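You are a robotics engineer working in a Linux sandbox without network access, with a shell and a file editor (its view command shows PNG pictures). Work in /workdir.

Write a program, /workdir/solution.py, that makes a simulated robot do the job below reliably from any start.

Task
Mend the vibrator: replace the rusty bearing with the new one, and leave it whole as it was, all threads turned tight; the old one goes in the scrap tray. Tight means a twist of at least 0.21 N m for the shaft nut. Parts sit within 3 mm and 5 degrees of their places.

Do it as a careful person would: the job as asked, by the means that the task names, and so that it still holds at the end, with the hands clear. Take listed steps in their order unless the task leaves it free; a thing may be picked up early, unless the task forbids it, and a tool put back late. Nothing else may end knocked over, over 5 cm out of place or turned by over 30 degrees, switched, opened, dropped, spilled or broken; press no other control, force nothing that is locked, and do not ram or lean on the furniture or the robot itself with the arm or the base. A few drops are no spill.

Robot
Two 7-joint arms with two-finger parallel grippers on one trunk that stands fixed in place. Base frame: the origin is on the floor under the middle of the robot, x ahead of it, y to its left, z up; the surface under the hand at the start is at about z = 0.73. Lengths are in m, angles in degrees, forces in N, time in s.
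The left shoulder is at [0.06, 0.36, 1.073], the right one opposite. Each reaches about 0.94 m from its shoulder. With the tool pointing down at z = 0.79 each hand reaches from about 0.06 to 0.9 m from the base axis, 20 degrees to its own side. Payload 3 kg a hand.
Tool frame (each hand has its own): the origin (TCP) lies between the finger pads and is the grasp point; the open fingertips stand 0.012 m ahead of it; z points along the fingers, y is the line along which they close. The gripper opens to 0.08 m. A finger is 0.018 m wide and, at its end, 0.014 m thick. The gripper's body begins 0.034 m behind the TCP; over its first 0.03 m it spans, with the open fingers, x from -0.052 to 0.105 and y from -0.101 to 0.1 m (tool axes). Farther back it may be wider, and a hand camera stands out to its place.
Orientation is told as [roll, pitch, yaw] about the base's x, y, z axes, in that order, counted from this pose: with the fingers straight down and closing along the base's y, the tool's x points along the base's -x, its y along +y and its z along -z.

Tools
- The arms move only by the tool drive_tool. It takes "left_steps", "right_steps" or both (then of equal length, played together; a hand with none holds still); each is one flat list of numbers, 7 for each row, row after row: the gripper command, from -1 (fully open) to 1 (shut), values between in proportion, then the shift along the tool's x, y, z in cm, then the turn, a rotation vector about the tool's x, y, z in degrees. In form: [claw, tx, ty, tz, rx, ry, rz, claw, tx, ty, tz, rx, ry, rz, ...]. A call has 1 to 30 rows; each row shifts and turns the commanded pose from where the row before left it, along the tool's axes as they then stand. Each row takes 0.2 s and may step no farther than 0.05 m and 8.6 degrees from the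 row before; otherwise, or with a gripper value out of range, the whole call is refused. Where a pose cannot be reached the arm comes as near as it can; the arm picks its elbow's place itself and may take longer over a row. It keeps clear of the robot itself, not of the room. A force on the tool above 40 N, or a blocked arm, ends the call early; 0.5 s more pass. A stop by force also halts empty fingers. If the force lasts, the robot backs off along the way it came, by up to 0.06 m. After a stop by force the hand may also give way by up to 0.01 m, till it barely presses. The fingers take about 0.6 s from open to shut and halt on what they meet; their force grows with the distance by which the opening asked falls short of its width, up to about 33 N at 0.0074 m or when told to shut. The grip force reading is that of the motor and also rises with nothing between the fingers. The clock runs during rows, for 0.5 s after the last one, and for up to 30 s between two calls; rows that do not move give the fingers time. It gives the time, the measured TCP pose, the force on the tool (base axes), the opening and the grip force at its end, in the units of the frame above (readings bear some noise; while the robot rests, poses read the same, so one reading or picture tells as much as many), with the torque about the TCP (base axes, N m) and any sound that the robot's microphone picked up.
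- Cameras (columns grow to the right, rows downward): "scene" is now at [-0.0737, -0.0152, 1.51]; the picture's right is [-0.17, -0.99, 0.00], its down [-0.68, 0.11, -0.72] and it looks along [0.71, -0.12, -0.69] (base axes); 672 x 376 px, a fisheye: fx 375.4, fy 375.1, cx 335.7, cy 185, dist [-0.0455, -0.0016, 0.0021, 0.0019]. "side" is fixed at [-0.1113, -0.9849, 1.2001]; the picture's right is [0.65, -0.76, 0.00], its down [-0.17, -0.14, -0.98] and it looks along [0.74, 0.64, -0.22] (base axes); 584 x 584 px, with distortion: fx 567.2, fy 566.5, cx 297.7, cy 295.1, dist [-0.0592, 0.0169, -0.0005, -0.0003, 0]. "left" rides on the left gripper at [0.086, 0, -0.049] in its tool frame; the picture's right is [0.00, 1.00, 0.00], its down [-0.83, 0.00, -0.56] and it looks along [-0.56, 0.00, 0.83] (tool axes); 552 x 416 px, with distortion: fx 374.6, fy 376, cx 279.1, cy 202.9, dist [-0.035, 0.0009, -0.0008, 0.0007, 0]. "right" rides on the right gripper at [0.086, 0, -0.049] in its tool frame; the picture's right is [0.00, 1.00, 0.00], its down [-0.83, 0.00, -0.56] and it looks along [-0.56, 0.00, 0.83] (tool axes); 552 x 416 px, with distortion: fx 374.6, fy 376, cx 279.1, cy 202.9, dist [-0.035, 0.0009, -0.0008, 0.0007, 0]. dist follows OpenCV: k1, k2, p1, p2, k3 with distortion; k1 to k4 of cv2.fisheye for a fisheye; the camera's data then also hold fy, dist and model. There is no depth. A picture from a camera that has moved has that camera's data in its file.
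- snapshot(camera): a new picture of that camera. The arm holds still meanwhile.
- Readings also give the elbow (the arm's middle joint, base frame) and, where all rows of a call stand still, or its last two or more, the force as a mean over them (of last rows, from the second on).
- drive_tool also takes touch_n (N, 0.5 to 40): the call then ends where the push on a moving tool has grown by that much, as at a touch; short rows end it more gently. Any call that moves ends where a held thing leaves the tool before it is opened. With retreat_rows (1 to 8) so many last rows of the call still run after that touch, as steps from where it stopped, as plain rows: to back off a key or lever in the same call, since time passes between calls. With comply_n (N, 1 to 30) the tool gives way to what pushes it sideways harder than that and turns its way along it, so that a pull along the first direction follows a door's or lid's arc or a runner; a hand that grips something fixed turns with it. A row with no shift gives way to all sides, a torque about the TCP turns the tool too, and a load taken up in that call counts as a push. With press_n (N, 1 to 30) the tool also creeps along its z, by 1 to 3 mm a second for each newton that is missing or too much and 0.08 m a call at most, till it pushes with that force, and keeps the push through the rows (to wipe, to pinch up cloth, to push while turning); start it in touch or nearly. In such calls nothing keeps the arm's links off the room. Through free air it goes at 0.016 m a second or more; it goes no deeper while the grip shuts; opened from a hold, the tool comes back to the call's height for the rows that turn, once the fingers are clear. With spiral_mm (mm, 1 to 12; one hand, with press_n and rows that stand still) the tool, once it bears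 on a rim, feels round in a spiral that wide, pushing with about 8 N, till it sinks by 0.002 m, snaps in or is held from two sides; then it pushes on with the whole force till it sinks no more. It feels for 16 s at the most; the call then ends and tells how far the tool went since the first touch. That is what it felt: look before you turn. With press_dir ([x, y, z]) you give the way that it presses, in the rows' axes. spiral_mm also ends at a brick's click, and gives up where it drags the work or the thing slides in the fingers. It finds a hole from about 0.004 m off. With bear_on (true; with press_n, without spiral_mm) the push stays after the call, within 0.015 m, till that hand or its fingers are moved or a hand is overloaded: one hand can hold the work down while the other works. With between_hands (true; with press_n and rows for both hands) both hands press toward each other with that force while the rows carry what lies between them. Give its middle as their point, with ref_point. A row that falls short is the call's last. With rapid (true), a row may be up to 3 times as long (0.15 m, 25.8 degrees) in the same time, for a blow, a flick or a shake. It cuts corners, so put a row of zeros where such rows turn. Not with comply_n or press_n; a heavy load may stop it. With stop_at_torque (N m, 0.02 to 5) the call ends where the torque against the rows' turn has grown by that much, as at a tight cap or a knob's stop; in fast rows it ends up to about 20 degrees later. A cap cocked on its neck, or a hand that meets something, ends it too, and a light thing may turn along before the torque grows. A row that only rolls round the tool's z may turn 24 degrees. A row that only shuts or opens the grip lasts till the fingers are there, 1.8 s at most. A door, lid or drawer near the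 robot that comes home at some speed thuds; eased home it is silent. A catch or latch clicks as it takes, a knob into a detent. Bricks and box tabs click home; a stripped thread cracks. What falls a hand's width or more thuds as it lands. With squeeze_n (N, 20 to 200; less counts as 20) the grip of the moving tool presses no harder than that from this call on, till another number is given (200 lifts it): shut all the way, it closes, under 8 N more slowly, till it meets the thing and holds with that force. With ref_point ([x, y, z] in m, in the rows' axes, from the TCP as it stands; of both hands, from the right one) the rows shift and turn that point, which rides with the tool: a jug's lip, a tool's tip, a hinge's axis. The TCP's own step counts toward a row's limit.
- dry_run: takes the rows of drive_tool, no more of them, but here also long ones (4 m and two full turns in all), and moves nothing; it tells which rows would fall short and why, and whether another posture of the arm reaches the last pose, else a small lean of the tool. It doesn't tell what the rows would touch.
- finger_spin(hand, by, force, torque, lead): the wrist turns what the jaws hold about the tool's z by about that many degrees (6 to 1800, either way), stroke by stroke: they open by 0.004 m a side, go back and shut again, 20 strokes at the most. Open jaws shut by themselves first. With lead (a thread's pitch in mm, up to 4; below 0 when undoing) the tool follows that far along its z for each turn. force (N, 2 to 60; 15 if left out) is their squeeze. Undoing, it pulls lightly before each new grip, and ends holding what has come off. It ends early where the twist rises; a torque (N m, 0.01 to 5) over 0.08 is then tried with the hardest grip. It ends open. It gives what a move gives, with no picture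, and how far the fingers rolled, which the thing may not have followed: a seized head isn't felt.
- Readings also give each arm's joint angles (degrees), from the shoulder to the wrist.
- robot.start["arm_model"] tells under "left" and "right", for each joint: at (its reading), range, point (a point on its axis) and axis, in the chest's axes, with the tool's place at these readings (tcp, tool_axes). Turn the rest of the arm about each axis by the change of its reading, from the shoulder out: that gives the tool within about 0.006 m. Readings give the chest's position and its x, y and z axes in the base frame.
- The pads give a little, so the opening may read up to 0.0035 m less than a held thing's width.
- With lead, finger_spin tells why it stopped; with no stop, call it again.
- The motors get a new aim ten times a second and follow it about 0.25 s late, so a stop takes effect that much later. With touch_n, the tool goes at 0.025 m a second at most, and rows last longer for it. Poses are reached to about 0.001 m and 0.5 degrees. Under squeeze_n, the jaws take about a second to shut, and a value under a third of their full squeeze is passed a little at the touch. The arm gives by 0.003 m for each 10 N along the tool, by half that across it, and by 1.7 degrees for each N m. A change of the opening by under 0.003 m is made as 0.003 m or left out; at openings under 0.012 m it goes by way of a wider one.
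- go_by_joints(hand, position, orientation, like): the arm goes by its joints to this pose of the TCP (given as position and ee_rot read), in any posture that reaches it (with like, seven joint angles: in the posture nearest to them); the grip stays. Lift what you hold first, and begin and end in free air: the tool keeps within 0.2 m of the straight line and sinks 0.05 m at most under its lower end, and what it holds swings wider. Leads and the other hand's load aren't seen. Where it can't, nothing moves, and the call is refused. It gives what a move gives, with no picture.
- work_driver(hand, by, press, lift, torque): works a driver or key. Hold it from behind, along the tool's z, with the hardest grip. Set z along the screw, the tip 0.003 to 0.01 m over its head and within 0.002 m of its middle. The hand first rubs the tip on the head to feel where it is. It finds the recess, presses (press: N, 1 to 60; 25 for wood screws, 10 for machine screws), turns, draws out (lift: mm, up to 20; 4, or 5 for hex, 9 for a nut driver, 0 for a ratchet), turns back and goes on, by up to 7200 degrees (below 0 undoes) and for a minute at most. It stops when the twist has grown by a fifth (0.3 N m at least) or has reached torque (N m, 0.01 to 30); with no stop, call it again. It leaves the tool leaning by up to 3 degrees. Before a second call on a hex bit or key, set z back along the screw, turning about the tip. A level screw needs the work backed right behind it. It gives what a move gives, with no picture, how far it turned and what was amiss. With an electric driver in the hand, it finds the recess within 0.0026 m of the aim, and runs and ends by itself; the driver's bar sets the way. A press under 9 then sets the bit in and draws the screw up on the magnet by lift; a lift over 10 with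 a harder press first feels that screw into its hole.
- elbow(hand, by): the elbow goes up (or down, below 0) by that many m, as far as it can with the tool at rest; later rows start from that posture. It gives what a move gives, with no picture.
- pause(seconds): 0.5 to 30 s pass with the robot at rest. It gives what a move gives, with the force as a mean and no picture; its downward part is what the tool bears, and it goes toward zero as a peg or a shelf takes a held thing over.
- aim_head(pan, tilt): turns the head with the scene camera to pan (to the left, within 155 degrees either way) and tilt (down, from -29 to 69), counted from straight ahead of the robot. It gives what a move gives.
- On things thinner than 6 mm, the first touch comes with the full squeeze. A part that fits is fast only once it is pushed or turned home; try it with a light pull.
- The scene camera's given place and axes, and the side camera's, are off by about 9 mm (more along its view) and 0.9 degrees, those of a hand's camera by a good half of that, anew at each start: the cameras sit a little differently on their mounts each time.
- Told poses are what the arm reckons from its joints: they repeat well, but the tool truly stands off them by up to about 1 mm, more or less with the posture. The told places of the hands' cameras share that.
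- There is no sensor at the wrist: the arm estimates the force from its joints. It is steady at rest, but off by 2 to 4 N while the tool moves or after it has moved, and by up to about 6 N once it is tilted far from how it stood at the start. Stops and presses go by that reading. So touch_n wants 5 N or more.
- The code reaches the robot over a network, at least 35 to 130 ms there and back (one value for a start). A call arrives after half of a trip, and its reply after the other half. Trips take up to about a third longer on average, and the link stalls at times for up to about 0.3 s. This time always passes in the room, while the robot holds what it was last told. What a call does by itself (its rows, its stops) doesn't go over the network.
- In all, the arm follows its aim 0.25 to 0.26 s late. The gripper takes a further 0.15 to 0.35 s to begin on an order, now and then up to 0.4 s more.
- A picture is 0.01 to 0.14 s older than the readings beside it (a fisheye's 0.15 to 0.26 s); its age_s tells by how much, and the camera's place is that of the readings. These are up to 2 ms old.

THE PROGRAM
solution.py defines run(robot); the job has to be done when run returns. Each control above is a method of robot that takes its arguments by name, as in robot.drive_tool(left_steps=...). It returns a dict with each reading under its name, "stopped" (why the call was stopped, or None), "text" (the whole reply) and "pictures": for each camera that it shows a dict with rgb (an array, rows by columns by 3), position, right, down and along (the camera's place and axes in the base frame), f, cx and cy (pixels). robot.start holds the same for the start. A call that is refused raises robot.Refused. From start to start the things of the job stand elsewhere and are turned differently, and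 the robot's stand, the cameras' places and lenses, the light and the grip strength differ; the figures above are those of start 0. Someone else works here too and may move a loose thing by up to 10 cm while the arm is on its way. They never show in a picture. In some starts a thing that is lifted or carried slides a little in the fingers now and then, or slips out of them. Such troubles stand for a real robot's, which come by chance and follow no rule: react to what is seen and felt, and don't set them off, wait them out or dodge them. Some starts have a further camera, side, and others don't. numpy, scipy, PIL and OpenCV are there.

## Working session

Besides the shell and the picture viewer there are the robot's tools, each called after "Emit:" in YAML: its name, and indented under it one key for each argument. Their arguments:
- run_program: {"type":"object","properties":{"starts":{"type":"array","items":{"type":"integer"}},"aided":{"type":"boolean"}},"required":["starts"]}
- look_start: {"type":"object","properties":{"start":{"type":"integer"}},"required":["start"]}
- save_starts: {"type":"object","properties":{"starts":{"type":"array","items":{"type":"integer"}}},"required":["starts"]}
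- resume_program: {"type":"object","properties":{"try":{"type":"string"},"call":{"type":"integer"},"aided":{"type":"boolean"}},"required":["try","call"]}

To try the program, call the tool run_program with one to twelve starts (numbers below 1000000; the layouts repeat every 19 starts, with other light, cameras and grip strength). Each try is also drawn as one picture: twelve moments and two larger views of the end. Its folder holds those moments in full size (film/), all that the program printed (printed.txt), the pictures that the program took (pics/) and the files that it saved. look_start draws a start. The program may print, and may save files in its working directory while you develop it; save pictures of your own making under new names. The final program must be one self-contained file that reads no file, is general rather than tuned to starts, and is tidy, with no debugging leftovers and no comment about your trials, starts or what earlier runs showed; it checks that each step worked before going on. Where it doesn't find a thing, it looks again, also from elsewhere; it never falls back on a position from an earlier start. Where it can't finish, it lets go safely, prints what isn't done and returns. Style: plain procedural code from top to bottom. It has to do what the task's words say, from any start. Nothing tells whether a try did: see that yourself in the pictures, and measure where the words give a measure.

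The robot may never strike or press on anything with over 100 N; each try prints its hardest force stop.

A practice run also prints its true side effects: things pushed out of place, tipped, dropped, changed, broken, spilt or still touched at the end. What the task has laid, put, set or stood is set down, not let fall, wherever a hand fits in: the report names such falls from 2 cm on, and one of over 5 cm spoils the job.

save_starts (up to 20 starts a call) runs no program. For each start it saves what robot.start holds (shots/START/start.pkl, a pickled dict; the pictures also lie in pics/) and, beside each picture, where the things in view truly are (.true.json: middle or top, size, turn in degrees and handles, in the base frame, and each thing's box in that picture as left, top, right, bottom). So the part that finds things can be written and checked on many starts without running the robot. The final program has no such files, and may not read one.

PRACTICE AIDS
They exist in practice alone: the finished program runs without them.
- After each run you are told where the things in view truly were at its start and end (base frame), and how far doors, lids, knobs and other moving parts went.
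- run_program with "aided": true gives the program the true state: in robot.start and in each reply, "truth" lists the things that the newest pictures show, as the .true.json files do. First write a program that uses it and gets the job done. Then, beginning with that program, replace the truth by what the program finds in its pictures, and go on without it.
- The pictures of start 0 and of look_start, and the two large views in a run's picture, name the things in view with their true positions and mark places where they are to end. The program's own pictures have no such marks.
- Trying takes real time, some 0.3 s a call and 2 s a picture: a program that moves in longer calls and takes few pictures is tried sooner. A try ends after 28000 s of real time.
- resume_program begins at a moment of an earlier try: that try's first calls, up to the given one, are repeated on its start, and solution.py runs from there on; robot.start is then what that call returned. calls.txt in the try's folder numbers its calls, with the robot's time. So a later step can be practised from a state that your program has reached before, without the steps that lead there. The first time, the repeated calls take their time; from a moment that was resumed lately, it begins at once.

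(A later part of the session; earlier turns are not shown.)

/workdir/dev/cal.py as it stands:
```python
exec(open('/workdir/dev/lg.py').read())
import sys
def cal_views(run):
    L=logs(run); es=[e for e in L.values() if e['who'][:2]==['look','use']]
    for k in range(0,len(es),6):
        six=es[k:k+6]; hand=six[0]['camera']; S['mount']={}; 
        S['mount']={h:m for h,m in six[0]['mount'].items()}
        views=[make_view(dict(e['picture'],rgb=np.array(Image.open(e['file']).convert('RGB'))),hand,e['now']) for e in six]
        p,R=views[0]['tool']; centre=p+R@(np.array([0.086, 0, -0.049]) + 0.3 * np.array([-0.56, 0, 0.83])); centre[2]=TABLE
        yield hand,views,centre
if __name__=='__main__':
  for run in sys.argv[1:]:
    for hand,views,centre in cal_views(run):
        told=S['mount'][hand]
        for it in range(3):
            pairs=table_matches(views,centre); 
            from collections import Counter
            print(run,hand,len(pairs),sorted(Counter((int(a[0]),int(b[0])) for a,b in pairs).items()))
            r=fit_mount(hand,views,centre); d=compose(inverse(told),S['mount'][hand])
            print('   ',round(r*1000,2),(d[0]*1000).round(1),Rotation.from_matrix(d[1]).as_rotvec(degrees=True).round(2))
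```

```bash
cd /workdir; sed -n 1,430p src/c_job.py
```

```text
# ---------------------------------------------------------------- looking around

GOOD_FIT = 0.45
ON_THE_LEVEL, ANY_WAY = [3, 3, 1.5, 0, 0, 4], [4, 4, 5, 12, 12, 6]


def survey():
    """Find the motor, the tray and the new bearing, and map the leaflet and the bare table."""
    for hand in SIDE:
        park(hand)
    for pan, tilt in ((0, 47), (15, 42), (-15, 52)):
        call('aim_head', pan=pan, tilt=tilt)
        call('pause', seconds=0.5)
        view = look('scene')
        image, seen = from_above(view, (0.45, -0.35), MAP_CELL, (100, 140), TABLE)
        S['white']['scene'] = np.median(image[seen], axis=0)
        for name, z in (('cover', TABLE + SEAT['cover']), ('tray', TABLE), ('new bearing', TABLE)):
            found = guesses(view, name, np.array([0.7, 0, z]), 0.55)
            if found and found[0][1] > 0.4:
                S['at'][name] = found[0][0]
        if len(S['at']) == 3:
            break
    if 'cover' not in S['at']:
        raise RuntimeError('the motor is not to be seen')
    rough = S['axis'] = S['at']['cover'][0]
    S['motor yaws'] = range(0, 360, 15)
    map_table(view)
    S['main'] = min(SIDE, key=lambda hand: np.linalg.norm(shoulder(hand) - rough) - 0.02 * SIDE[hand])
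    if not spot_part(use(S['main']), 'cover', rough, 0.13):
        raise RuntimeError('the hand camera does not show the cover')
    S['axis'] = S['at']['cover'][0]
    shift = S['head error'] = (S['axis'] - rough) * [1, 1, 0]
    S['at'].update({name: (p + shift, S['at'][name][1]) for name, p in loose_things(None).items()})
    view['eye'] = view['eye'] + shift
    map_table(view)
    for name in {'tray', 'new bearing'} - set(S['at']):
        locate(name)


def map_table(view):
    image, seen = from_above(view, MAP_CORNER, MAP_CELL, MAP_SHAPE, TABLE)
    shade = cv2.GaussianBlur(image / S['white']['scene'], (0, 0), 1.2)
    x, y = np.indices(MAP_SHAPE) * MAP_CELL + (MAP_CORNER - S['axis'][:2])[:, None, None]
    white = seen & (shade.min(2) > 1.3) & (x > -0.1) & (np.abs(y) < 0.7)
    white = cv2.morphologyEx(white.astype(np.uint8), cv2.MORPH_OPEN, np.ones((3, 3)))
    count, labels, stats, _ = cv2.connectedComponentsWithStats(grown(white, 0.01))
    S['leaflet'] = np.zeros(MAP_SHAPE, np.float32)
    for label in range(1, count):
        if stats[label, cv2.CC_STAT_AREA] * MAP_CELL ** 2 > 0.02:
            outline = hull(np.argwhere((labels == label) & (white > 0))[:, ::-1])
            cv2.fillConvexPoly(S['leaflet'], outline.astype(np.int32), TABLE + 0.27)
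    grey = seen & (shade.min(2) > 0.68) & (shade.max(2) < 1.4) & (np.ptp(shade, axis=2) < 0.15)
    near = (x > -0.36) & (x < 0.02) & (np.abs(y) < 0.55)
    S['bare'] = near & (grown((~grey).astype(np.uint8), 0.06) == 0) & (grown(S['leaflet'], 0.16) == 0)


def glance():
    """See with the head whether someone has moved one of the things that are tall enough to meet the hand."""
    view = look('scene')
    view['eye'] = view['eye'] + S['head error']
    for name, p in loose_things(None).items():
        if name in ('cover', 'tray') and upright(name):
            for pose, score in guesses(view, name, p, 0.12)[:1]:
                if score > 0.5 and np.linalg.norm(pose[0] - p) > 0.03:
                    S['at'][name] = pose


def camera_on(point, distance, yaw, pitch=0):
    """The tool pose from which the hand's camera looks at a point."""
    R = tool_axes(yaw, pitch)
    return point - R @ (np.array([0.086, 0, -0.049]) + distance * np.array([-0.56, 0, 0.83])), R


def use(hand):
    """Put the other arm aside; at a hand's first use, learn how its camera sits."""
    for arm in SIDE:
        if arm != hand or wound_up(arm, 55):
            park(arm)
    S['hand'], side = hand, SIDE[hand]
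    for attempt in range(3):
        if hand in S['white']:
            return hand
        room = terrain(None, 0.14)
        spots = np.argwhere(S['bare'] & (room < TABLE + 0.04)) * MAP_CELL + MAP_CORNER
        wish = (S['axis'][0] - 0.2 - 0.04 * attempt, -side * (0.2 + 0.08 * attempt))
        centre = np.r_[spots[np.linalg.norm(spots - wish, axis=1).argmin()], TABLE]
        S['claw'][hand] = -1
        views = []
        for distance, yaw, pitch in ((0.3, 0, 0), (0.17, -20, 0), (0.17, 80, 0), (0.18, 170, 0),
                                     (0.18, 120, 42), (0.3, 120, 42)):
            goal = camera_on(centre, distance, heading(hand, centre) + side * yaw, pitch)
            (move if views else travel)(hand, goal)
            views.append(look(hand))
        if fit_mount(hand, views, centre) < 0.0006:
            S['white'][hand] = np.median(np.vstack([v['image'][v['free'] > 0][::20] for v in views]), axis=0)
    if hand not in S['white']:
        raise RuntimeError(f'the {hand} camera could not be calibrated')
    return hand


def main_first():
    return sorted(SIDE, key=lambda hand: hand != S['main'])


def on_axis(height):
    return np.r_[S['axis'][:2], TABLE + height]


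def lowest(name, pose):
    return place(pose, PARTS[name]['body'])[:, 2].min()


def upright(name):
    return tilt_of(S['at'][name][1]) < 0.01


def levelled(pose):
    return (pose[0], level(yaw_of(pose[1]))) if tilt_of(pose[1]) < 5 else pose


def on_shaft(name, pose):
    return (name != 'tray' and np.linalg.norm((pose[0] - S['axis'])[:2]) < 0.004 and tilt_of(pose[1]) < 15
            and TABLE + SEAT[name] - 0.004 < pose[0][2] < STUD_TOP)


def in_front(name):
    """What may hide a part that sits on the motor."""
    if name == 'cover':
        return []
    above = S['stack'][S['stack'].index(name) + 1:] if name in S['stack'] else []
    shaft = 'shaft', (on_axis(SEAT['old bearing']), np.eye(3))
    return [(other, S['at'][other]) for other in above if other in S['at']] + [shaft]


def believe(name, fits, least):
    """Remember the best of the fitted poses, if it is good enough and not inside something else."""
    room = terrain(name, 0)
    for pose, quality in sorted(fits, key=lambda result: -result[1]):
        core = place(pose, PARTS[name]['core'])
        buried = np.mean(core[:, 2] < room[tuple(cells(core).T)] - 0.003)
        if quality > least and (name in S['stack'] + ['cover'] or on_shaft(name, pose) or buried < 0.35):
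            S['at'][name] = levelled(pose)
            return S['at'][name]
    return None


def see(view, name, centre, reach):
    """The part's pose, if the view shows it as it was known to lie, or upright near centre."""
    starts = [guess for guess, _ in guesses(view, name, centre, reach)]
    starts += [levelled(S['at'][name])] if name in S['at'] else []
    fits = [fit([view], name, start, ON_THE_LEVEL, in_front(name)) for start in starts]
    return believe(name, fits, GOOD_FIT - 0.1 * (name in S['stack']) + 0.1 * (name == 'tray'))


def viewpoints(hand, point, distance, yaw):
    """Up to three tool poses from which the hand's camera looks at a point, about along yaw if it can."""
    room = terrain(None, 0.02)
    goals = [camera_on(point, distance, yaw + change) for change in (0, 45, -45, 90, -90, 135, -135, 180)]
    return [goal for goal in goals if in_reach(hand, goal) and clearance(hand, goal, 0.08, room) > 0.01][:3]


def spot_part(hand, name, centre, reach):
    """Look for an upright part around centre from high up, from one side and then from others."""
    distance = 0.36 if centre[2] < TABLE + 0.01 else 0.22
    for goal in viewpoints(hand, centre + UP * PARTS[name]['height'], distance, heading(hand, centre)):
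        travel(hand, goal)
        if see(look(hand), name, centre, reach):
            return True
    return False


def search(name, centre, reach):
    """Look around centre from three sides for a part that may lie in any way; two views must agree."""
    x, y, _ = S['axis'] - centre
    high = centre[2] > TABLE + 0.05
    goals = {hand: viewpoints(hand, centre, 0.24 if high else 0.32,
                              heading(hand, centre) if high else np.degrees(np.arctan2(y, x))) for hand in SIDE}
    hand = max(SIDE, key=lambda hand: (len(goals[hand]), hand == S['hand']))
    if len(goals[hand]) < 2:
        return False
    views = []
    for goal in sorted(goals[use(hand)], key=lambda goal: wrist_yaw(hand, goal)):
        travel(hand, goal)
        views.append(look(hand))
    starts = [guess for view in views for rest in [np.eye(3), *PARTS[name]['toppled']]
              for guess, _ in guesses(view, name, centre, reach, rest)]
    if high:
        starts += [guess for height in np.arange(SEAT[name], 0.16, 0.005)
                   for guess, _ in guesses(views[1], name, on_axis(height), 0.002)[:1]]
    pose = believe(name, [fit(views, name, start, ANY_WAY, in_front(name), blur=6) for start in starts], GOOD_FIT)
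    for other, p in loose_things(name).items():
        if pose and np.linalg.norm(p - pose[0]) < 0.27:
            any(see(view, other, np.r_[p[:2], TABLE], 0.11) for view in views)
    return pose is not None


def locate(name):
    """Find a part that is not where it was thought to be: on the table, on the motor or on its shaft."""
    last = np.r_[S['at'].pop(name, [S['axis']])[0][:2], TABLE]
    if name in S['stack']:
        S['stack'].remove(name)
    table = [on_axis(0) + [x, y, 0] for x in (-0.33, -0.11, 0.11) for y in (-0.36, -0.12, 0.12, 0.36)]
    places = [(p, 0.17) for p in table + [last]]
    if name != 'tray':
        places += [(on_axis(height), 0.06) for height in (0.095, 0.135)]
    places.sort(key=lambda spot: np.linalg.norm((spot[0] - last)[:2]) - spot[0][2] / 2)
    if not any(search(name, centre, reach) for centre, reach in places):
        raise LookupError(f'the {name} is not to be found')
    if on_shaft(name, S['at'][name]):
        S['at'][name] = S['at'][name][0], level(yaw_of(S['at'][name][1]))
        S['stack'].append(name)


# ---------------------------------------------------------------- taking hold and setting down

# How high on its axis a part is gripped, its width there, and the tool's pitch at the motor:
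# over the spacer and the bearing an upright hand would meet the end of the shaft.
GRIP = {'cover': (0.0985, 0.0255, 0), 'nut': (0.0075, 0.0285, 0),
        'upper weight': (0.006, 0.0525, 0), 'lower weight': (0.006, 0.0525, 0), 'spacer': (0.006, 0.027, 42),
        'old bearing': (0.014, 0.04, 42), 'new bearing': (0.014, 0.04, 42)}
PITCHES = (0, 20, -20, 35, 47)


def open_width(name):
    return min(GRIP[name][1] + 0.024, 0.08)


def grip_pose(name, pose, yaw, pitch):
    """The tool's pose for a grip across the part's axis, midway between its faces and with just the fingertips."""
    axes, middle = tool_axes(yaw, pitch), place(pose, UP * GRIP[name][0])
    across = (place(pose, PARTS[name]['points']) - middle) @ axes[:, 1]
    back = pose[1][:, 2] if ('bearing' in name or name == 'cover') and tilt_of(pose[1]) < 135 else UP
    shift = axes[:, 1] * (across.max() + across.min()) / 2 * ('weight' in name)
    return middle + shift + back * (0.0085 + 0.003 * abs(pitch) / 42), axes


def grip_yaws(name):
    """The tool's yaws at which the fingers find opposite faces of the part as it lies."""
    R = S['at'][name][1]
    sideways = 35 < tilt_of(R) < 145
    x, y, _ = R[:, 2 if sideways else 0]
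    if 'weight' in name:
        turns = np.add.outer([90, 270], [0] if name in S['stack'] else [] if sideways else [0, 11, -11, 23, -23])
    elif 'bearing' in name and tilt_of(R) > 145:
        turns = np.add.outer([0, 180], [0, 20, -20])
    else:
        turns = np.arange(0, 360, 180 if sideways else 30 if name == 'nut' else 5)
    return np.degrees(np.arctan2(y, x)) + turns.ravel()


def standing(name, spot, R):
    """The pose of a part that is turned so and just touches the level of spot."""
    return spot - UP * lowest(name, (np.zeros(3), R)), R


def righted(hand, name, held, axes):
    """How a part, held so in a tool with these axes, is turned when it stands as upright as the hand's bulk allows."""
    flat = np.full(MAP_SHAPE, TABLE)
    for R in sorted(turn(np.outer(range(-120, 121), axes[:, 1])) @ axes @ held[1], key=tilt_of):
        goal = compose(standing(name, on_axis(0), R), inverse(held))
        if lean(goal[1]) < 72 and clearance(hand, goal, open_width(name), flat) > -0.002:
            return R
    return axes @ held[1]


def all_grips(name, hands):
    """Grips (hand, yaw, pitch); first those that set the part upright, come along its axis and suit the wrist."""
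    p, R = S['at'][name]

    def rank(grip):
        hand, yaw, pitch = grip
        pose = grip_pose(name, (p, R), yaw, pitch)
        left = tilt_of(righted(hand, name, compose(inverse(pose), (p, R)), pose[1])) if tilt_of(R) > 35 else 0
        handy = heading(hand, p) + 160 * SIDE[hand] if pitch > 0 else mid_yaw(hand, p)
        return left // 8, round(lean(R.T @ pose[1]) / 15), hands.index(hand), abs(pitch), abs(wrap(yaw - handy))

    return sorted(((hand, yaw, pitch) for hand in hands for yaw in grip_yaws(name) for pitch in PITCHES), key=rank)


def choose_grip(name, choices):
    """The first of the choices that is in reach and has room, also between the hand's body and the part."""
    body = place(S['at'][name], PARTS[name]['body'])
    for margin in (0.03, 0.012, 0.004):
        room = terrain(name, margin)
        for hand, yaw, pitch in choices:
            goal = grip_pose(name, S['at'][name], yaw, pitch)
            if (in_reach(hand, goal) and clearance(hand, goal, open_width(name), room) > -0.003
                    and place(inverse(goal), body)[:, 2].min() > -0.032):
                return hand, yaw, pitch
    return None


def holds(hand, width):
    return abs(S['now'][hand + '_opening'] - width) < 0.005 and S['now'][hand + '_gripper_force'] > 10


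def close_on(hand, name):
    """Grip hard. A weight is held off its bore, so the fingers must stop short of the shaft if it slips out."""
    jaws(hand, GRIP[name][1] - 0.016 if 'weight' in name and upright(name) else 0)
    S['width'] = GRIP[name][1] if upright(name) else max(S['now'][hand + '_opening'], 0.012)
    if not holds(hand, S['width']):
        raise RuntimeError(f'the fingers missed the {name}')
    S['held'] = {name: (hand, compose(inverse(tool(hand)), S['at'][name]))}


def held_pose(name):
    hand, held = S['held'][name]
    return compose(tool(hand), held)


def let_go(hand, name):
    S['at'][name] = held_pose(name)
    S['held'] = {}
    jaws(hand, open_width(name))


def check_hold(hand, name):
    """Measure how the part lies in the fingers now; returns whether the picture tells."""
    if not holds(hand, S['width']):
        raise RuntimeError(f'the {name} has left the fingers')
    views = [look(hand)]
    p, R = held_pose(name)
    pose, quality = fit(views, name, (p, R), [1.5, 1.5, 1, 0.5, 0.5, 3])
    position, axes = tool(hand)
    starts = [(p, R)]
    if quality < 0.6:
        starts += [(position + turn(a * axes[:, 1]) @ (p - position) + axes @ [x, 0, z], turn(a * axes[:, 1]) @ R)
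                   for a in (0, -10, 10) for x in (0, -0.005, 0.005) for z in (0, 0.005, 0.01, 0.015)]
    slid, slid_quality = max((fit(views, name, start, [3, 3, 3, 5, 5, 5], blur=6) for start in starts),
                             key=lambda result: result[1])
    if slid_quality > quality + 0.07:
        pose, quality = slid, slid_quality
    if quality < (0.33 if name == 'nut' else GOOD_FIT):
        return False
    S['held'] = {name: (hand, compose(inverse(tool(hand)), pose))}
    return True


def reach_down(hand, name, z):
    """Lower the open fingers round a part. A touch is tried again harder, since the reading may be off."""
    slack = 0.002 if name in S['stack'] else 0.006
    if all(feel(hand, z, force, 0.004) and tool(hand)[0][2] > z + slack for force in (8, 12)):
        raise RuntimeError(f'the fingers met something above the {name}')


def pick_up(name, hand, yaw, pitch):
    """Take a part off the table; returns False where it lies otherwise than thought and needs another grip."""
    use(hand)
    S['claw'][hand] = claw_for(open_width(name))
    p, R = S['at'][name]
    travel(hand, raised(grip_pose(name, (p, R), yaw, pitch), 0.06))
    pose = see(look(hand), name, np.r_[p[:2], lowest(name, (p, R))], 0.12)
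    if pose is None:
        raise RuntimeError(f'the {name} is no longer where it was')
    turned = min(wrap(grip_yaws(name) - yaw), key=abs, default=90)
    if np.linalg.norm(pose[0] - p) > 0.012 or abs(turned) > 15 or tilt_of(R.T @ pose[1]) > 20:
        return False
    goal = grip_pose(name, pose, yaw + turned, pitch)
    settle(hand, raised(goal, 0.03))
    reach_down(hand, name, goal[0][2])
    close_on(hand, name)
    return True


def lower_onto(hand, name, z, sure):
    """Lower the held part till it stands on a surface at height z, and let go; sure: its hold is known."""
    rest = z + tool(hand)[0][2] - lowest(name, held_pose(name))
    for force in (7, 11):
        if not feel(hand, rest - (0.014 if sure else 0.035), force, 0.002):
            raise RuntimeError(f'nothing bears the {name}')
        if tool(hand)[0][2] < rest + 0.003:
            break
    if sure and tool(hand)[0][2] > rest + 0.012:
        row, column = cells(tool(hand)[0])
        S['bare'][max(row - 20, 0):row + 20, column - 20:column + 20] = False
        raise RuntimeError(f'something lies under the {name}')
    let_go(hand, name)
    move(hand, raised(S['aim'][hand], 0.06))


def table_goal(hand, name):
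    """A tool pose that stands the held part on a free place, upright and turned as on the motor if the arm can.

    The bearings, and whatever the other arm brings, go where both arms reach.
    """
    held, room = S['held'][name][1], terrain(name, 0.03)
    R, period = righted(hand, name, held, S['aim'][hand][1]), PARTS[name]['period']
    both = 'bearing' in name or hand != S['main']
    wish = [-0.23, 0, 0] if both else [-0.18, -0.36, 0] if name == 'cover' else [-0.25, -0.17, 0]
    wish = on_axis(0) + np.multiply(wish, [1, SIDE[S['main']], 1])
    by = wrap(yaw_of(S['home'][name][1]) - yaw_of(R), period) if period > 90 and tilt_of(R) < 35 else 0
    for by, space in product((by, by - np.sign(by) * period, by / 2, 0, 45, -45, 90, -90, 135, -135, 180), (1, 0.75)):
        spots = [spot for spot in free_spots(name, wish, space)
                 if not both or all(np.linalg.norm((spot - shoulder(arm))[:2]) < 0.7 for arm in SIDE)]
        for spot in spots[:80]:
            goal = compose(standing(name, spot, level(by) @ R), inverse(held))
            if in_reach(hand, goal, 0.03) and clearance(hand, goal, open_width(name), room) > -0.0025:
                return goal
    raise RuntimeError(f'there is no place for the {name}')


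def set_down(name):
    """Stand the held part on the table, and see how it lies then."""
    hand = S['held'][name][0]
    for _ in range(3):
        travel(hand, table_goal(hand, name))
        before = held_pose(name)
        sure = check_hold(hand, name)
        if tilt_of(before[1].T @ held_pose(name)[1]) < 4:
            break
    lower_onto(hand, name, TABLE, sure)
    p, R = S['at'][name]
    if tilt_of(R) > 20 or not see(look(hand), name, np.r_[p[:2], TABLE], 0.12) or not upright(name):
        locate(name)


def drag_clear(name):
    """Press the shut fingertips on a part that no grip fits, and draw it to where there is more room."""
    core, body = (place(S['at'][name], PARTS[name][points]) for points in ('core', 'body'))
    top = core.mean(0)
    top[2] = body[np.linalg.norm((body - top)[:, :2], axis=1) < 0.018, 2].max()
    rooms = [terrain(name, margin) for margin in (0.004, 0.02, 0.045)]

    def hindrance(way):
        swept = tuple(cells(np.vstack([body + way * share for share in (0.3, 0.6, 1)])).T)
        return sum(np.mean(room[swept] > body[:, 2].min() + 0.004) for room in rooms) + 0.3 * way[0]

    for way in sorted((level(angle) @ [0.07, 0, 0] for angle in range(0, 360, 20)), key=hindrance)[:6]:
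```

```bash
cd /workdir; sed -n 431,850p src/c_job.py; cat src/z_debug.py
```

```text
        for pitch, hand, change in product(PITCHES, main_first(), sorted(range(-135, 136, 15), key=abs)):
            goal = top + UP * 0.013, tool_axes(mid_yaw(hand, top) + change, pitch)
            if all(in_reach(hand, pose) and clearance(hand, pose, 0, rooms[0]) > -0.002
                   for pose in ((goal[0] + way * share, goal[1]) for share in (0, 0.5, 1))):
                S['claw'][use(hand)] = 0.95
                travel(hand, raised(goal, 0.02))
                feel(hand, goal[0][2] - 0.015)
                pressed = raised(S['aim'][hand], -0.002)
                move(hand, pressed, touch_n=15)
                move(hand, (pressed[0] + way, pressed[1]), 0.005, touch_n=25)
                move(hand, raised(S['aim'][hand], 0.06))
                S['at'][name] = S['at'][name][0] + way, S['at'][name][1]
                return locate(name)
    raise LookupError(f'no hand can get at the {name}')


def restage(name):
    """Move a part that lies awkwardly to a free place, where it stands upright."""
    for _ in range(8):
        if name in S['stack']:
            raise RuntimeError(f'the {name} is back on the shaft')
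        grip = choose_grip(name, all_grips(name, main_first()))
        if grip is None:
            drag_clear(name)
        elif pick_up(name, *grip):
            set_down(name)
            if upright(name):
                return
    raise LookupError(f'the {name} cannot be set upright')


# ---------------------------------------------------------------- the nut

def rolls(hand, by, swing):
    count = int(abs(by) / swing - 0.01) + 1
    return [[S['claw'][hand], 0, 0, 0, 0, 0, -by / count]] * count


def grip_nut(hand, yaw, lift):
    """Open, wind the wrist to this yaw, and take the nut that stands so far above its seat."""
    S['claw'][hand] = claw_for(0.04)
    drive(hand, still(hand) + rolls(hand, yaw - wrist_yaw(hand, S['aim'][hand]), 22.5) + still(hand))
    S['at']['nut'] = on_axis(SEAT['nut'] + lift), level(yaw)
    settle(hand, raised(grip_pose('nut', S['at']['nut'], yaw, 0), 0.0005))
    jaws(hand, 0)
    if not holds(hand, GRIP['nut'][1]):
        raise RuntimeError('the fingers missed the nut')


def stroke_ends(hand):
    """The ends of the wrist's stroke, with the nut's corners in the grooves of the pads at both."""
    low = mid_yaw(hand, S['axis']) - 135
    low += wrap(yaw_of(S['at']['nut'][1]) - low, 30)
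    return low, low + 270


def unscrew(hand):
    """Turn the nut till a light pull lifts it off its thread."""
    low, high = stroke_ends(hand)
    lift = S['at']['nut'][0][2] - TABLE - SEAT['nut']
    for stroke in range(16):
        grip_nut(hand, low, min(lift, 0.007))
        drive(hand, rolls(hand, high - low, 22.5 if stroke else 12) + still(hand, 2))
        lift += 0.00125 * (high - low) / 360
        if lift > 0.007:
            S['at']['nut'] = on_axis(SEAT['nut'] + 0.007), level(high)
            close_on(hand, 'nut')
            if not feel(hand, tool(hand)[0][2] + 0.008, 7, 0.002):
                return
            S['held'] = {}
    raise RuntimeError('the nut does not come off')


def tighten(hand):
    """Run the nut down, then turn it on in small steps till it bears well over the twist that is asked.

    The twist that the arm tells is noisy, so a moderate one counts only if the nut's corners
    begin to ride out of the grooves of the pads.
    """
    low, high = stroke_ends(hand)
    idle, seated = [], np.inf
    for stroke in range(14):
        grip_nut(hand, high, max(0.007 - 0.00094 * (stroke + 0.5), 0))
        twists, gaps = [], []
        while wrist_yaw(hand, S['aim'][hand]) > low + 1:
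            drive(hand, rolls(hand, -3, 3) + still(hand, 3))
            twists.append(S['now'][hand + '_moment'][2])
            idle += twists[:len(idle) == stroke]
            seated = min(seated, S['now'][hand + '_opening'])
            gaps.append(S['now'][hand + '_opening'] - seated)
            borne = np.mean(twists[-3:]) - np.median(idle)
            riding = min(gaps) < 0.0003 and gaps[-1] > min(gaps) + 0.00035
            if len(twists) > 2 and borne > (0.22 if riding else 0.55):
                return
            if borne < 0.1:
                left = low - wrist_yaw(hand, S['aim'][hand])
                drive(hand, rolls(hand, left, 22.5 if stroke < 6 else 8) + still(hand, 2), stop_at_torque=0.25)
                twists, gaps = [], []
    raise RuntimeError('the nut does not come tight')


# ---------------------------------------------------------------- the steps of the job

# The weights have play on the shaft and the nut drags them along, so they are set this far ahead.
WEIGHT_LEAD = 4


def motor_yaw(name):
    """The tool's yaw for taking a part off the motor and putting it on."""
    hand = S['main']
    if 'weight' in name:
        middle = mid_yaw(hand, S['axis'])
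        return middle + wrap(S['motor yaws'][0] + 90 - middle, 180)
    return 125 * SIDE[hand] if GRIP[name][2] else 0


def note_weights(hand):
    """See how the weights are turned while the nut still holds them."""
    travel(hand, (on_axis(SEAT['nut'] + 0.066), tool_axes(0, 0)))
    view = look(hand)
    weight = (see(view, 'nut', on_axis(SEAT['nut']), 0.01)
              and see(view, 'upper weight', on_axis(SEAT['upper weight']), 0.004))
    if not weight:
        raise RuntimeError('nut and weights are not to be seen')
    S['motor yaws'] = [yaw_of(weight[1])]


def lift_off(name):
    """Take the topmost part off the motor."""
    hand = use(S['main'])
    S['claw'][hand] = claw_for(open_width(name))
    if name == 'nut' and len(S['motor yaws']) > 1:
        note_weights(hand)
    p, R = S['at'].setdefault(name, (on_axis(SEAT[name]), level(S['motor yaws'][0])))
    yaw = motor_yaw(name)
    yaw += min(wrap(grip_yaws(name) - yaw), key=abs)
    goal = grip_pose(name, (p, R), yaw, GRIP[name][2])
    above = at_height(goal, max(goal[0][2], STUD_TOP) + 0.025)
    travel(hand, above)
    settle(hand, above)
    reach_down(hand, name, goal[0][2])
    pose = see(look(hand), name, p, 0.006)
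    if pose is None:
        raise RuntimeError(f'the {name} is not to be seen on the motor')
    home = level(S['motor yaws'][0]) if 'weight' in name else pose[1]
    S['home'].setdefault(name, (pose[0], home))
    if name == 'nut':
        S['axis'] = S['home'][name][0]
        unscrew(hand)
    else:
        settle(hand, grip_pose(name, pose, yaw + min(wrap(grip_yaws(name) - yaw), key=abs), GRIP[name][2]))
        close_on(hand, name)
    clear = tool(hand)[0][2] + STUD_TOP + 0.008 - held_pose(name)[0][2]
    if name == 'cover':
        move(hand, raised(S['aim'][hand], 0.016), 0.002, touch_n=40)
    if all(feel(hand, clear, force, 0.005) for force in (12, 18)):
        raise RuntimeError(f'the {name} sticks on the shaft')
    S['stack'].remove(name)


def take_off(name):
    """Take a part off the motor, or from where it has fallen, and stand it on the table."""
    if name in S['stack']:
        lift_off(name)
        set_down(name)
        if upright(name):
            return
    restage(name)


def tray_goal(hand, held, axes, spare):
    """A tool pose that lays the bearing, held so and with the tool leaning as axes do, inside the tray."""
    p, R = S['at']['tray']
    load = place(held, PARTS['old bearing']['body'])
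    handy = heading(hand, p) + 172 * SIDE[hand] if lean(axes) > 10 else mid_yaw(hand, p)
    offsets = sorted(block((-0.04, 0.04), (-0.025, 0.025), (0.004, 0.004))[::2], key=np.linalg.norm)
    for margin in (0.015, 0.01, 0.005):
        room = terrain('old bearing', margin)
        for change in (0, -15, 15, -30, 30, -45, 45, -60, 60, -90, 90):
            turned = level(handy + change - wrist_yaw(hand, (p, axes))) @ axes @ held[1]
            for offset in offsets:
                goal = compose(standing('old bearing', p + R @ offset, turned), inverse(held))
                if in_reach(hand, goal, spare) and clearance(hand, goal, open_width('old bearing'), room, load) > 0:
                    return goal
    return None


def in_tray(name):
    x, y, _ = place(inverse(S['at']['tray']), place(S['at'][name], PARTS[name]['body'])).T
    return np.abs(x).max() < 0.082 and np.abs(y).max() < 0.062


def scrap_grip(hand, name):
    """A grip on the bearing with which the hand reaches into the tray."""
    for spare in (0.02, 0.006):
        for pitch in (0, 20, 35):
            grip = choose_grip(name, [grip for grip in all_grips(name, [hand]) if grip[2] == pitch])
            pose = grip and grip_pose(name, S['at'][name], *grip[1:])
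            if grip and tray_goal(hand, compose(inverse(pose), S['at'][name]), pose[1], spare):
                return grip
    return None


def watch_tray():
    """Look where the tray stands now; returns the hand that is nearer to it."""
    def nearer():
        return min(SIDE, key=lambda hand: np.linalg.norm(shoulder(hand) - S['at']['tray'][0]))

    if not spot_part(use(nearer()), 'tray', S['at']['tray'][0], 0.15):
        locate('tray')
    return nearer()


def scrap(name):
    """Lay the rusty bearing in the tray."""
    hand = watch_tray()
    for _ in range(6):
        grip = scrap_grip(hand, name)
        if grip is None and in_tray(name):
            return
        if grip is None:
            restage(name)
        elif pick_up(name, *grip):
            break
    else:
        raise LookupError('the tray is out of reach')
    held, axes = S['held'][name][1], S['aim'][hand][1]
    goal = tray_goal(hand, held, axes, 0.015) or tray_goal(hand, held, axes, 0.004)
    if goal is None:
        raise RuntimeError('the tray is out of reach')
    travel(hand, goal)
    lower_onto(hand, name, TABLE + 0.004, check_hold(hand, name))
    seen = see(look(hand), name, np.r_[S['at'][name][0][:2], TABLE + 0.004], 0.03)
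    watch_tray()
    if seen is None or not in_tray(name):
        raise RuntimeError('the old bearing is not to be seen in the tray')


def fitting_grips(name):
    """The grips with which the main arm can carry a part from the table straight onto the motor."""
    hand, yaw, pitch = S['main'], motor_yaw(name), GRIP[name][2]
    R = S['at'][name][1]
    if not upright(name):
        return []
    if name in ('cover', 'nut', 'spacer'):
        return [(hand, yaw + change, pitch) for change in (0, 30, -30, 60, -60, 90, -90, 120, -120)]
    turned = wrap(yaw_of(R) - yaw_of(S['home'][name][1]), PARTS[name]['period'])
    return [(hand, yaw + turned, pitch)] if 'weight' in name or abs(turned) < 25 else []


def seat_goal(hand, name, held):
    """The tool pose that puts the held part at its home."""
    p, R = S['home'][name]
    turned = wrap(wrist_yaw(hand, compose((p, R), inverse(held))) - motor_yaw(name))
    if name == 'cover':
        R = level(yaw_of(compose(tool(hand), held)[1]))
    elif name in ('nut', 'spacer'):
        R = level(-turned) @ R
    elif name == 'new bearing':
        R = level(wrap(turned, 180) - turned) @ R
    return compose((p, R), inverse(held))


def thread_on(hand, name):
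    """Lower the held part over the shaft as far as it goes by itself; returns the tool's goal."""
    over = STUD_TOP + 0.005 - S['home'][name][0][2]
    travel(hand, raised(seat_goal(hand, name, S['held'][name][1]), over + 0.005))
    short = {'nut': 0.01, 'cover': 0.005}.get(name, 0.003)
    for nudge in ((0, 0), (0, 0), (1, 0), (-1, 0), (0, 1), (0, -1)):
        if not check_hold(hand, name):
            raise RuntimeError(f'it is not clear how the {name} lies in the fingers')
        goal = seat_goal(hand, name, S['held'][name][1])
        goal = goal[0] + np.r_[nudge, 0] * 0.0012, goal[1]
        settle(hand, raised(goal, over))
        for force in (7, 12):
            feel(hand, goal[0][2] + (0.002 if name == 'nut' else -0.005), force)
            if tool(hand)[0][2] < goal[0][2] + short:
                return goal
        move(hand, raised(goal, over), 0.005)
    raise RuntimeError(f'the {name} does not go onto the shaft')


def press_home(hand, z):
    """Press the cover down till it is heard to snap on."""
    for depth in (0.017, 0.022, 0.028):
        feel(hand, z - depth, 35, 0.0015)
        if any('snap' in sound for sound in S['heard']):
            return
        move(hand, at_height(S['aim'][hand], z + 0.001))
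    raise RuntimeError('the cover does not snap on')


def put_on(name):
    """Fetch a part from the table and fit it to the motor."""
    hand = S['main']
    S['home']['new bearing'] = S['home']['old bearing']
    while name in S['stack']:
        persist(take_off, S['stack'][-1])
    for _ in range(10):
        grip = choose_grip(name, fitting_grips(name))
        if grip is None:
            restage(name)
        elif pick_up(name, *grip):
            break
    else:
        raise LookupError(f'the {name} cannot be taken as the motor needs it')
    S['heard'] = []
    goal = thread_on(hand, name)
    if 'weight' in name:
        ahead = held_pose(name)[0] + UP * 0.0005, level(WEIGHT_LEAD) @ S['home'][name][1]
        move(hand, compose(ahead, inverse(S['held'][name][1])))
    if name == 'cover':
        press_home(hand, goal[0][2])
    let_go(hand, name)
    S['stack'].append(name)
    if name == 'nut':
        tighten(hand)
        jaws(hand, open_width(name))
    move(hand, at_height(S['aim'][hand], max(STUD_TOP, tool(hand)[0][2]) + 0.03))
    pose = see(look(hand), name, S['home'][name][0], 0.01)
    if pose is None or np.linalg.norm(pose[0] - S['home'][name][0]) > 0.004:
        raise RuntimeError(f'the {name} is not in its place')


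def weights_turned():
    """By how much each of the weights is turned from how it sat at the start."""
    hand = use(S['main'])
    for yaw in (150, 120, 60):
        travel(hand, (on_axis(SEAT['nut'] + 0.066), tool_axes(yaw * SIDE[hand], 0)))
        view = look(hand)
        poses = [see(view, name, S['home'][name][0], 0.004) for name in ('upper weight', 'lower weight')]
        if all(poses):
            return np.array([wrap(yaw_of(R) - S['motor yaws'][0]) for _, R in poses])
    raise RuntimeError('the weights are not to be seen')


def true_up(top):
    """Check the weights once this part is on, and fit them anew if one is out of line."""
    for _ in range(3):
        turned = weights_turned()
        if np.all(np.abs(turned - (0 if top == 'nut' else WEIGHT_LEAD)) < (4.6 if top == 'nut' else 2.5)):
            return
        for name in S['stack'][S['stack'].index('lower weight'):]:
            persist(put_on, name)
    print('The weights may be a little out of line.')


def make_safe():
    """After a mishap, put down what is still held and lift the empty hand clear."""
    hand = S['hand']
    for name in list(S['held']):
        p = held_pose(name)[0]
        if holds(hand, S['width']) and np.linalg.norm((p - S['axis'])[:2]) < 0.006 and p[2] < STUD_TOP:
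            feel(hand, tool(hand)[0][2] + TABLE + SEAT[name] - p[2])
        elif holds(hand, S['width']):
            set_down(name)
            return
        let_go(hand, name)
    if S['now'][hand + '_gripper_force'] > 5:
        jaws(hand, min(S['now'][hand + '_opening'] + 0.02, 0.08))
    z = tool(hand)[0][2]
    if z < STUD_TOP + 0.05:
        feel(hand, z + 0.06, 20, 0.005)


def persist(step, name):
    """Do a step of the job; after a mishap, find the part anew and do the step again."""
    mishaps = []
    while len(mishaps) < 8:
        try:
            if mishaps:
                make_safe()
                locate(name)
                if mishaps[-2:-1] == mishaps[-1:] and 'fingers m' in mishaps[-1] and name not in S['stack']:
                    drag_clear(name)
            glance()
            return step(name)
        except RuntimeError as mishap:
            print(f'Trouble with the {name}: {mishap}.')
            mishaps.append(str(mishap))
    raise LookupError(f'the {name} gives too much trouble')


def stand_back():
    """Take the hands clear. A part that finds no free place is lowered where the hand is."""
    for attempt in range(3):
        try:
            if attempt and S['held']:
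                feel(S['hand'], TABLE)
                let_go(S['hand'], *S['held'])
            make_safe()
            for hand in SIDE:
                park(hand)
            return
        except (RuntimeError, LookupError) as mishap:
            print(f'Trouble in taking the hands clear: {mishap}.')


def run(robot):
    S.clear()
    S.update({'robot': robot, 'now': dict(robot.start), 'claw': {'left': -1, 'right': -1}, 'hand': 'right',
              'mount': {}, 'white': {}, 'leaflet': np.zeros(MAP_SHAPE, np.float32),
              'motor yaws': [], 'at': {}, 'home': {}, 'held': {}, 'heard': [],
              'stack': ['old bearing', 'spacer', 'lower weight', 'upper weight', 'nut', 'cover']})
    S['aim'] = {hand: tool(hand) for hand in SIDE}
    steps = ([(take_off, name) for name in S['stack'][::-1]] + [(scrap, 'old bearing')]
             + [(put_on, name) for name in ('new bearing', 'spacer', 'lower weight', 'upper weight')]
             + [(true_up, 'upper weight'), (put_on, 'nut'), (true_up, 'nut'), (put_on, 'cover')])
    try:
        survey()
        while steps:
            persist(*steps[0])
            steps.pop(0)
        print('The vibrator is mended.')
    except (RuntimeError, LookupError, ValueError) as reason:
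        undone = ', '.join(f"{step.__name__.replace('_', ' ')} ({name})" for step, name in steps)
        print(f'Giving up: {reason}. Not done: {undone}.')
    stand_back()


# ---- development only
import pickle, traceback, time as _time
np.set_printoptions(precision=4, suppress=True, linewidth=200)
_print = print; _OUT = open('trace.txt', 'w')
def print(*a, **k): _print(*a, file=_OUT, flush=True)
_LOG = []; _N = [0]; _T = {}
_call, _believe, _check_hold, _fit_mount, _run = call, believe, check_hold, fit_mount, run
def _fmt(pose): return f"{(pose[0] * 1000).round(1).tolist()} yaw {yaw_of(pose[1]):.1f} tilt {tilt_of(pose[1]):.1f}"
def _dump():
    pickle.dump(_LOG, open('log.pkl', 'wb'))
def call(control, **arguments):
    import sys
    r = _call(control, **arguments); _N[0] += 1
    fr = sys._getframe(1); names = []
    while fr and len(names) < 4:
        n = fr.f_code.co_name
        if n not in ('drive', 'inner', 'call'): names.append(n)
        fr = fr.f_back
    head = f"#{_N[0]} [{S['now']['time_s']:.0f}] {'<'.join(names)}"
    if control == 'drive_tool':
        h = 'left' if 'left_steps' in arguments else 'right'
        opt = {k: v for k, v in arguments.items() if 'steps' not in k}
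        ex = [l for l in r['text'].split('\n') if not l.startswith(('time_s', 'left_', 'right_', 'chest', 'head pan', 'stop')) and 'joints allow' not in l]
        st = (r['stopped'] or '').replace('the commanded pose', '')[:150]
        if 'changed by as much' in st: st = 'TOUCH ' + st[11:17]
        print(head, h[0], f"n={len(arguments[h + '_steps']) // 7}", opt or '', 'p', r[h + '_position'], 'e', r[h + '_ee_rot'], 'F', r[h + '_wrist_force'], 'Mz', r[h + '_moment'][2], 'o', r[h + '_opening'], 'g', r[h + '_gripper_force'], st, *ex)
    elif control == 'snapshot':
        c = arguments['camera']; print(head, 'PIC', c)
        _LOG.append(dict(n=_N[0], camera=c, now={k: v for k, v in S['now'].items() if k not in ('pictures', 'arm_model')}, picture={k: v for k, v in r['pictures'][c].items() if k != 'rgb'}, mount=dict(S['mount']), white=dict(S['white']), at=dict(S['at']), held=dict(S['held']), stack=list(S['stack']), axis=S.get('axis'), who=names, finds=[]))
        for t in r.get('truth') or []:
            if t['name'] == 'leaflet': continue
            cc = t.get('centre', t.get('top')); key = (t['name'], tuple(cc), t['yaw'], t.get('tilt'))
            if key not in _T: _T[key] = 1; print('        T', t['name'], cc, t['yaw'], t.get('tilt'))
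    else: print(head, control, arguments if control != 'dry_run' else '', r['text'][-300:] if control in ('dry_run', 'finger_spin') else '')
    return r
def believe(name, fits, least):
    out = _believe(name, fits, least); fits = sorted(fits, key=lambda r: -r[1]); far = []
    for p, q in fits:
        if all(np.linalg.norm(p[0] - o[0]) > 0.008 or tilt_of(p[1].T @ o[1]) > 20 for o, _ in far): far.append((p, q))
    print('      find', name, ' | '.join(f'{_fmt(p)} q {q:.2f}' for p, q in far[:2 if len(fits) > 6 else 1]), [round(q, 2) for _, q in far[1:5]], 'NONE' if out is None else '' if np.allclose(out[0], fits[0][0][0]) else 'TAKEN ' + _fmt(out))
    if _LOG: _LOG[-1]['finds'].append((name, fits, out))
    return out
def check_hold(hand, name):
    before = S['held'][name][1]; ok = _check_hold(hand, name); out = S['held'][name][1]; d = compose(inverse(before), out)
    print('      held', name, _fmt(compose(tool(hand), out)), '' if ok else 'UNCLEAR', 'change', _fmt(d)); return ok
def fit_mount(hand, views, centre):
    told = S['mount'][hand]; out = _fit_mount(hand, views, centre); d = compose(inverse(told), S['mount'][hand])
    print('      mount', hand, f'{out * 1000:.2f}', (d[0] * 1000).round(1), Rotation.from_matrix(d[1]).as_rotvec(degrees=True).round(2)); return out
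_tighten, _weights_turned, _press_home, _glance = tighten, weights_turned, press_home, glance
def tighten(hand):
    _tighten(hand); print('TIGHT', S['now'][hand + '_opening'], S['now'][hand + '_moment'][2], S['now'][hand + '_gripper_force'])
def weights_turned():
    out = _weights_turned(); print('WEIGHT', out.round(1), [t['yaw'] for t in S['now'].get('truth') or [] if 'moon' in t['name']]); return out
def press_home(hand, z):
    _press_home(hand, z); print('COVER', S['heard'])
def glance():
    before = dict(S['at']); _glance()
    for k in before:
        if before[k] is not S['at'][k]: print('MOVED', k, before[k][0].round(3), S['at'][k][0].round(3))
def _trace(name):
    f = globals()[name]
    def inner(*a, **k):
        print('==', name, [x for x in a if isinstance(x, (str, int, float, np.floating))])
        return f(*a, **k)
    inner.__name__ = name
    globals()[name] = inner
for _n in ('take_off', 'put_on', 'scrap', 'restage', 'locate', 'pick_up', 'set_down', 'make_safe', 'search', 'drag_clear', 'true_up'): _trace(_n)
def run(robot):
    try: _run(robot)
    except Exception: print(traceback.format_exc()[-700:])
    finally:
        _dump(); pickle.dump({k: v for k, v in S.items() if k not in ('robot', 'now')}, open('state.pkl', 'wb'))
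        print('END', S['now']['time_s'], 'calls', _N[0], 'pics', len(_LOG), 'cpu', round(_time.process_time()))
def _resume(robot, run):
    S.update(pickle.load(open(f'/workdir/runs/{run}/state.pkl', 'rb'))); S['robot'] = robot; S['now'] = dict(robot.start); S['aim'] = {h: tool(h) for h in SIDE}
    S['claw'] = {h: 1 if S['now'][h + '_gripper_force'] > 10 else claw_for(S['now'][h + '_opening']) for h in SIDE}
```

```bash
cd /workdir; cat dev/cal4.py; cat dev/ed.py; cat dev/drop2.py; cat dev/s2.py
```

```text
__name__='x'
exec(open('/workdir/dev/cal.py').read())
import re
VAR={'old':None,'a':(0.02,0.3,0.05,'soft_l1'),'b':(0.3,0.3,0.05,'soft_l1'),'c':(0.3,0.3,0.15,'soft_l1'),'d':(0.1,0.15,0.05,'cauchy'),'e':(0.3,0.3,0.05,'cauchy'),'f':(0.1,0.5,0.1,'cauchy')}
def analyse(run):
    L=logs(run); T=open(f'/workdir/runs/{run}/trace.txt').read()
    axis=[float(x) for x in re.search(r'T weight cover \[(.*?)\]',T)[1].split(',')][:2]
    hand,views,centre=next(cal_views(run))
    told=S['mount'][hand]; fit_mount(hand,views,centre); old=S['mount'][hand]
    pairs=table_matches(views,centre); index=pairs[...,0].astype(int)
    places=np.array([v['tool'][0] for v in views]); axes=np.array([v['tool'][1] for v in views])
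    def go(sig_z, sig_p, sig_r,loss):
        def misfit(x):
            offset,turned=compose(told,(x[:3]/1000,turn(x[3:6])))
            d=x[7:].reshape(6,6); A=turn(d[:,3:])@axes
            eye=(places+d[:,:3]/1000+A@offset)[index]
            ray=np.einsum('npab,npb->npa',(A@turned)[index],pairs[...,1:])
            spot=eye+ray*(TABLE+x[6]/1000-eye[...,2:])/ray[...,2:]
            return np.r_[(spot[:,0]-spot[:,1])[:,:2].ravel()*1000, x[:7]/[5,5,8,.5,.5,.5,sig_z]*0.3,0.3*(d/([sig_p]*3+[sig_r]*3)).ravel()]
        d=compose(inverse(told),old)
        s=least_squares(misfit,np.r_[d[0]*1000,Rotation.from_matrix(d[1]).as_rotvec(degrees=True),np.zeros(37)],loss=loss,f_scale=0.6)
        return compose(told,(s.x[:3]/1000,turn(s.x[3:6])))
    mounts={k:old if v is None else go(*v) for k,v in VAR.items()}
    out={k:[] for k in VAR}; done=set()
    for e in L.values():
        if e['who'][:2]==['look','lift_off'] and e['finds'] and e['finds'][0][2] is not None and e['finds'][0][0] not in done:
            name,_,pose=e['finds'][0]; done.add(name)
            for k,m in mounts.items():
                v=view_of(dict(e,mount={hand:m}))
                p,q=fit([v],name,pose,[3,3,4,0,0,4],others_of(name))
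                out[k].append((name,(p[0]-np.r_[axis,TABLE+SEAT[name]])*1000))
    return out
res={}
for pat in sys.argv[2:]:
    for d in sorted(glob.glob(f'/workdir/runs/{pat}*')):
        run=d.split('/')[-1]; res[run]=analyse(run)
        print(run,{k:np.mean([e for n,e in v],0).round(1).tolist() for k,v in res[run].items()},flush=True)
pickle.dump(res,open(sys.argv[1],'wb'))
def rd(f): return open('/workdir/src/'+f).read()
def wr(f,s): open('/workdir/src/'+f,'w').write(s)
def between(s,a_,b_,new):
    i=s.index(a_); j=s.index(b_,i); return s[:i]+new+s[j:]
def rep(s,a,b):
    assert s.count(a)==1,(s.count(a),a); return s.replace(a,b)

import random, sys as _sys
_follow, _persist = follow, persist
_D = {'left': 0, 'p': 0.55, 'only': None, 'high': 0.5}
def follow(hand, poses, **options):
    caller = _sys._getframe(1).f_code.co_name
    if caller == 'travel' and S['held'] and len(poses) > 8 and _D['left'] > 0 and random.random() < _D['p'] and (not _D['only'] or list(S['held'])[0] in _D['only']):
        _D['left'] -= 1
        rows = rows_along(hand, poses)[:-1]
        ks = list(range(1, len(rows) - 1)); hi = [k for k in ks if poses[k + 1][0][2] > min(p[0][2] for p in poses) + 0.05]
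        k = random.choice(hi if hi and random.random() < _D['high'] else ks)
        name = list(S['held'])[0]
        rows = rows[:k] + [[claw_for(open_width(name))] + r[1:] for r in rows[k:k + 3]]
        drive(hand, rows); jaws(hand, 0)
        p = compose(poses[min(k + 1, len(poses) - 1)], S['held'][name][1])[0]
        print('DROP', name, f"r={np.linalg.norm((p - S['axis'])[:2]):.3f} h={p[2] - TABLE:.3f}", p.round(3))
        raise RuntimeError('induced')
    return _follow(hand, poses, **options)
def persist(step, name):
    _D['left'] = 2
    out = _persist(step, name); print('DONE', step.__name__, name); return out
_run0 = _run
def _run(robot):
    random.seed(int(abs(robot.start['right_position'][0]) * 1e4) + 1)
    _run0(robot)
_D['only'] = ['cover', 'old bearing', 'new bearing']
import sys,glob,re
for pat in sys.argv[1:]:
  for d in sorted(glob.glob(f'/workdir/runs/{pat}*'),key=lambda s:(s.split('_')[0],int(s.split('start')[1].split('_')[0]))):
    try: T=open(d+'/trace.txt').read().split('\n')
    except: continue
    last=''; out=[]; w=[]
    for l in T:
        if l.startswith('#'): last=l
        if 'left the tool' in l and l.startswith('Trouble'): w.append('slip:'+l[17:].split(':')[0]+last.split()[0])
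        elif re.match(r'Trouble|Giving|The hands|The weights|Traceback|\w+Error|MOVED',l): out.append('   '+l[:130]+' @'+last[:60])
        elif l.startswith('WEIGHT'): w.append(l[7:])
        elif l.startswith('The vib'): w.append('MENDED')
        elif l.startswith('END'): w.append(l.split()[1]+'s')
    print(d.split('/')[-1],*w); [print(o) for o in out[:9]]
```

```bash
cd /workdir; cat dev/cal.py | head -40; cat dev/lg.py; ls runs | sed 's/_start.*//' | sort | uniq -c | tail -15; df -h /workdir | tail -1
```

```text
exec(open('/workdir/dev/lg.py').read())
import sys
def cal_views(run):
    L=logs(run); es=[e for e in L.values() if e['who'][:2]==['look','use']]
    for k in range(0,len(es),6):
        six=es[k:k+6]; hand=six[0]['camera']; S['mount']={}; 
        S['mount']={h:m for h,m in six[0]['mount'].items()}
        views=[make_view(dict(e['picture'],rgb=np.array(Image.open(e['file']).convert('RGB'))),hand,e['now']) for e in six]
        p,R=views[0]['tool']; centre=p+R@(np.array([0.086, 0, -0.049]) + 0.3 * np.array([-0.56, 0, 0.83])); centre[2]=TABLE
        yield hand,views,centre
if __name__=='__main__':
  for run in sys.argv[1:]:
    for hand,views,centre in cal_views(run):
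        told=S['mount'][hand]
        for it in range(3):
            pairs=table_matches(views,centre); 
            from collections import Counter
            print(run,hand,len(pairs),sorted(Counter((int(a[0]),int(b[0])) for a,b in pairs).items()))
            r=fit_mount(hand,views,centre); d=compose(inverse(told),S['mount'][hand])
            print('   ',round(r*1000,2),(d[0]*1000).round(1),Rotation.from_matrix(d[1]).as_rotvec(degrees=True).round(2))
exec(open('/workdir/dev/vt.py').read())
import glob,os
def logs(run):
    d=f'/workdir/runs/{run}'
    L=pickle.load(open(d+'/log.pkl','rb'))
    P=sorted(p for p in glob.glob(d+'/pics/*.png') if not os.path.basename(p).startswith('000_'))
    P=sorted(P,key=lambda p:int(os.path.basename(p).split('_')[0]))
    assert len(P)>=len(L),(len(P),len(L))
    P=P[-len(L):] if len(P)>len(L) else P
    for e,p in zip(L,P):
        assert e['camera'] in p,(e['camera'],p)
        e['file']=p
    return {e['n']:e for e in L}
def view_of(e):
    S['mount']=dict(e['mount']); S['white'].update(e['white']); S['at']=dict(e['at']); S['stack']=list(e['stack']); S['axis']=e['axis']; S['held']=dict(e['held'])
    return make_view(dict(e['picture'],rgb=np.array(Image.open(e['file']).convert('RGB'))),e['camera'],e['now'])
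SEAT={'cover': 0.080, 'nut': 0.143, 'upper weight': 0.131, 'lower weight': 0.119, 'spacer': 0.107,'old bearing': 0.087, 'new bearing': 0.087}
def others_of(name):
    if name not in S['stack'] or name=='cover': return []
    return [(o,S['at'][o]) for o in S['stack'] if SEAT[o]>SEAT[name] and o in S['at']]+[('shaft',(np.r_[S['axis'][:2],.817],np.eye(3)))]
      1 017
      1 018
      2 019
      1 020
     12 021
      6 022
      8 023
     12 024
      1 025
      1 026
     12 027
      4 028
     12 029
      3 030
      6 031
/dev/vda        252G  4.1G   78G   5% /
```

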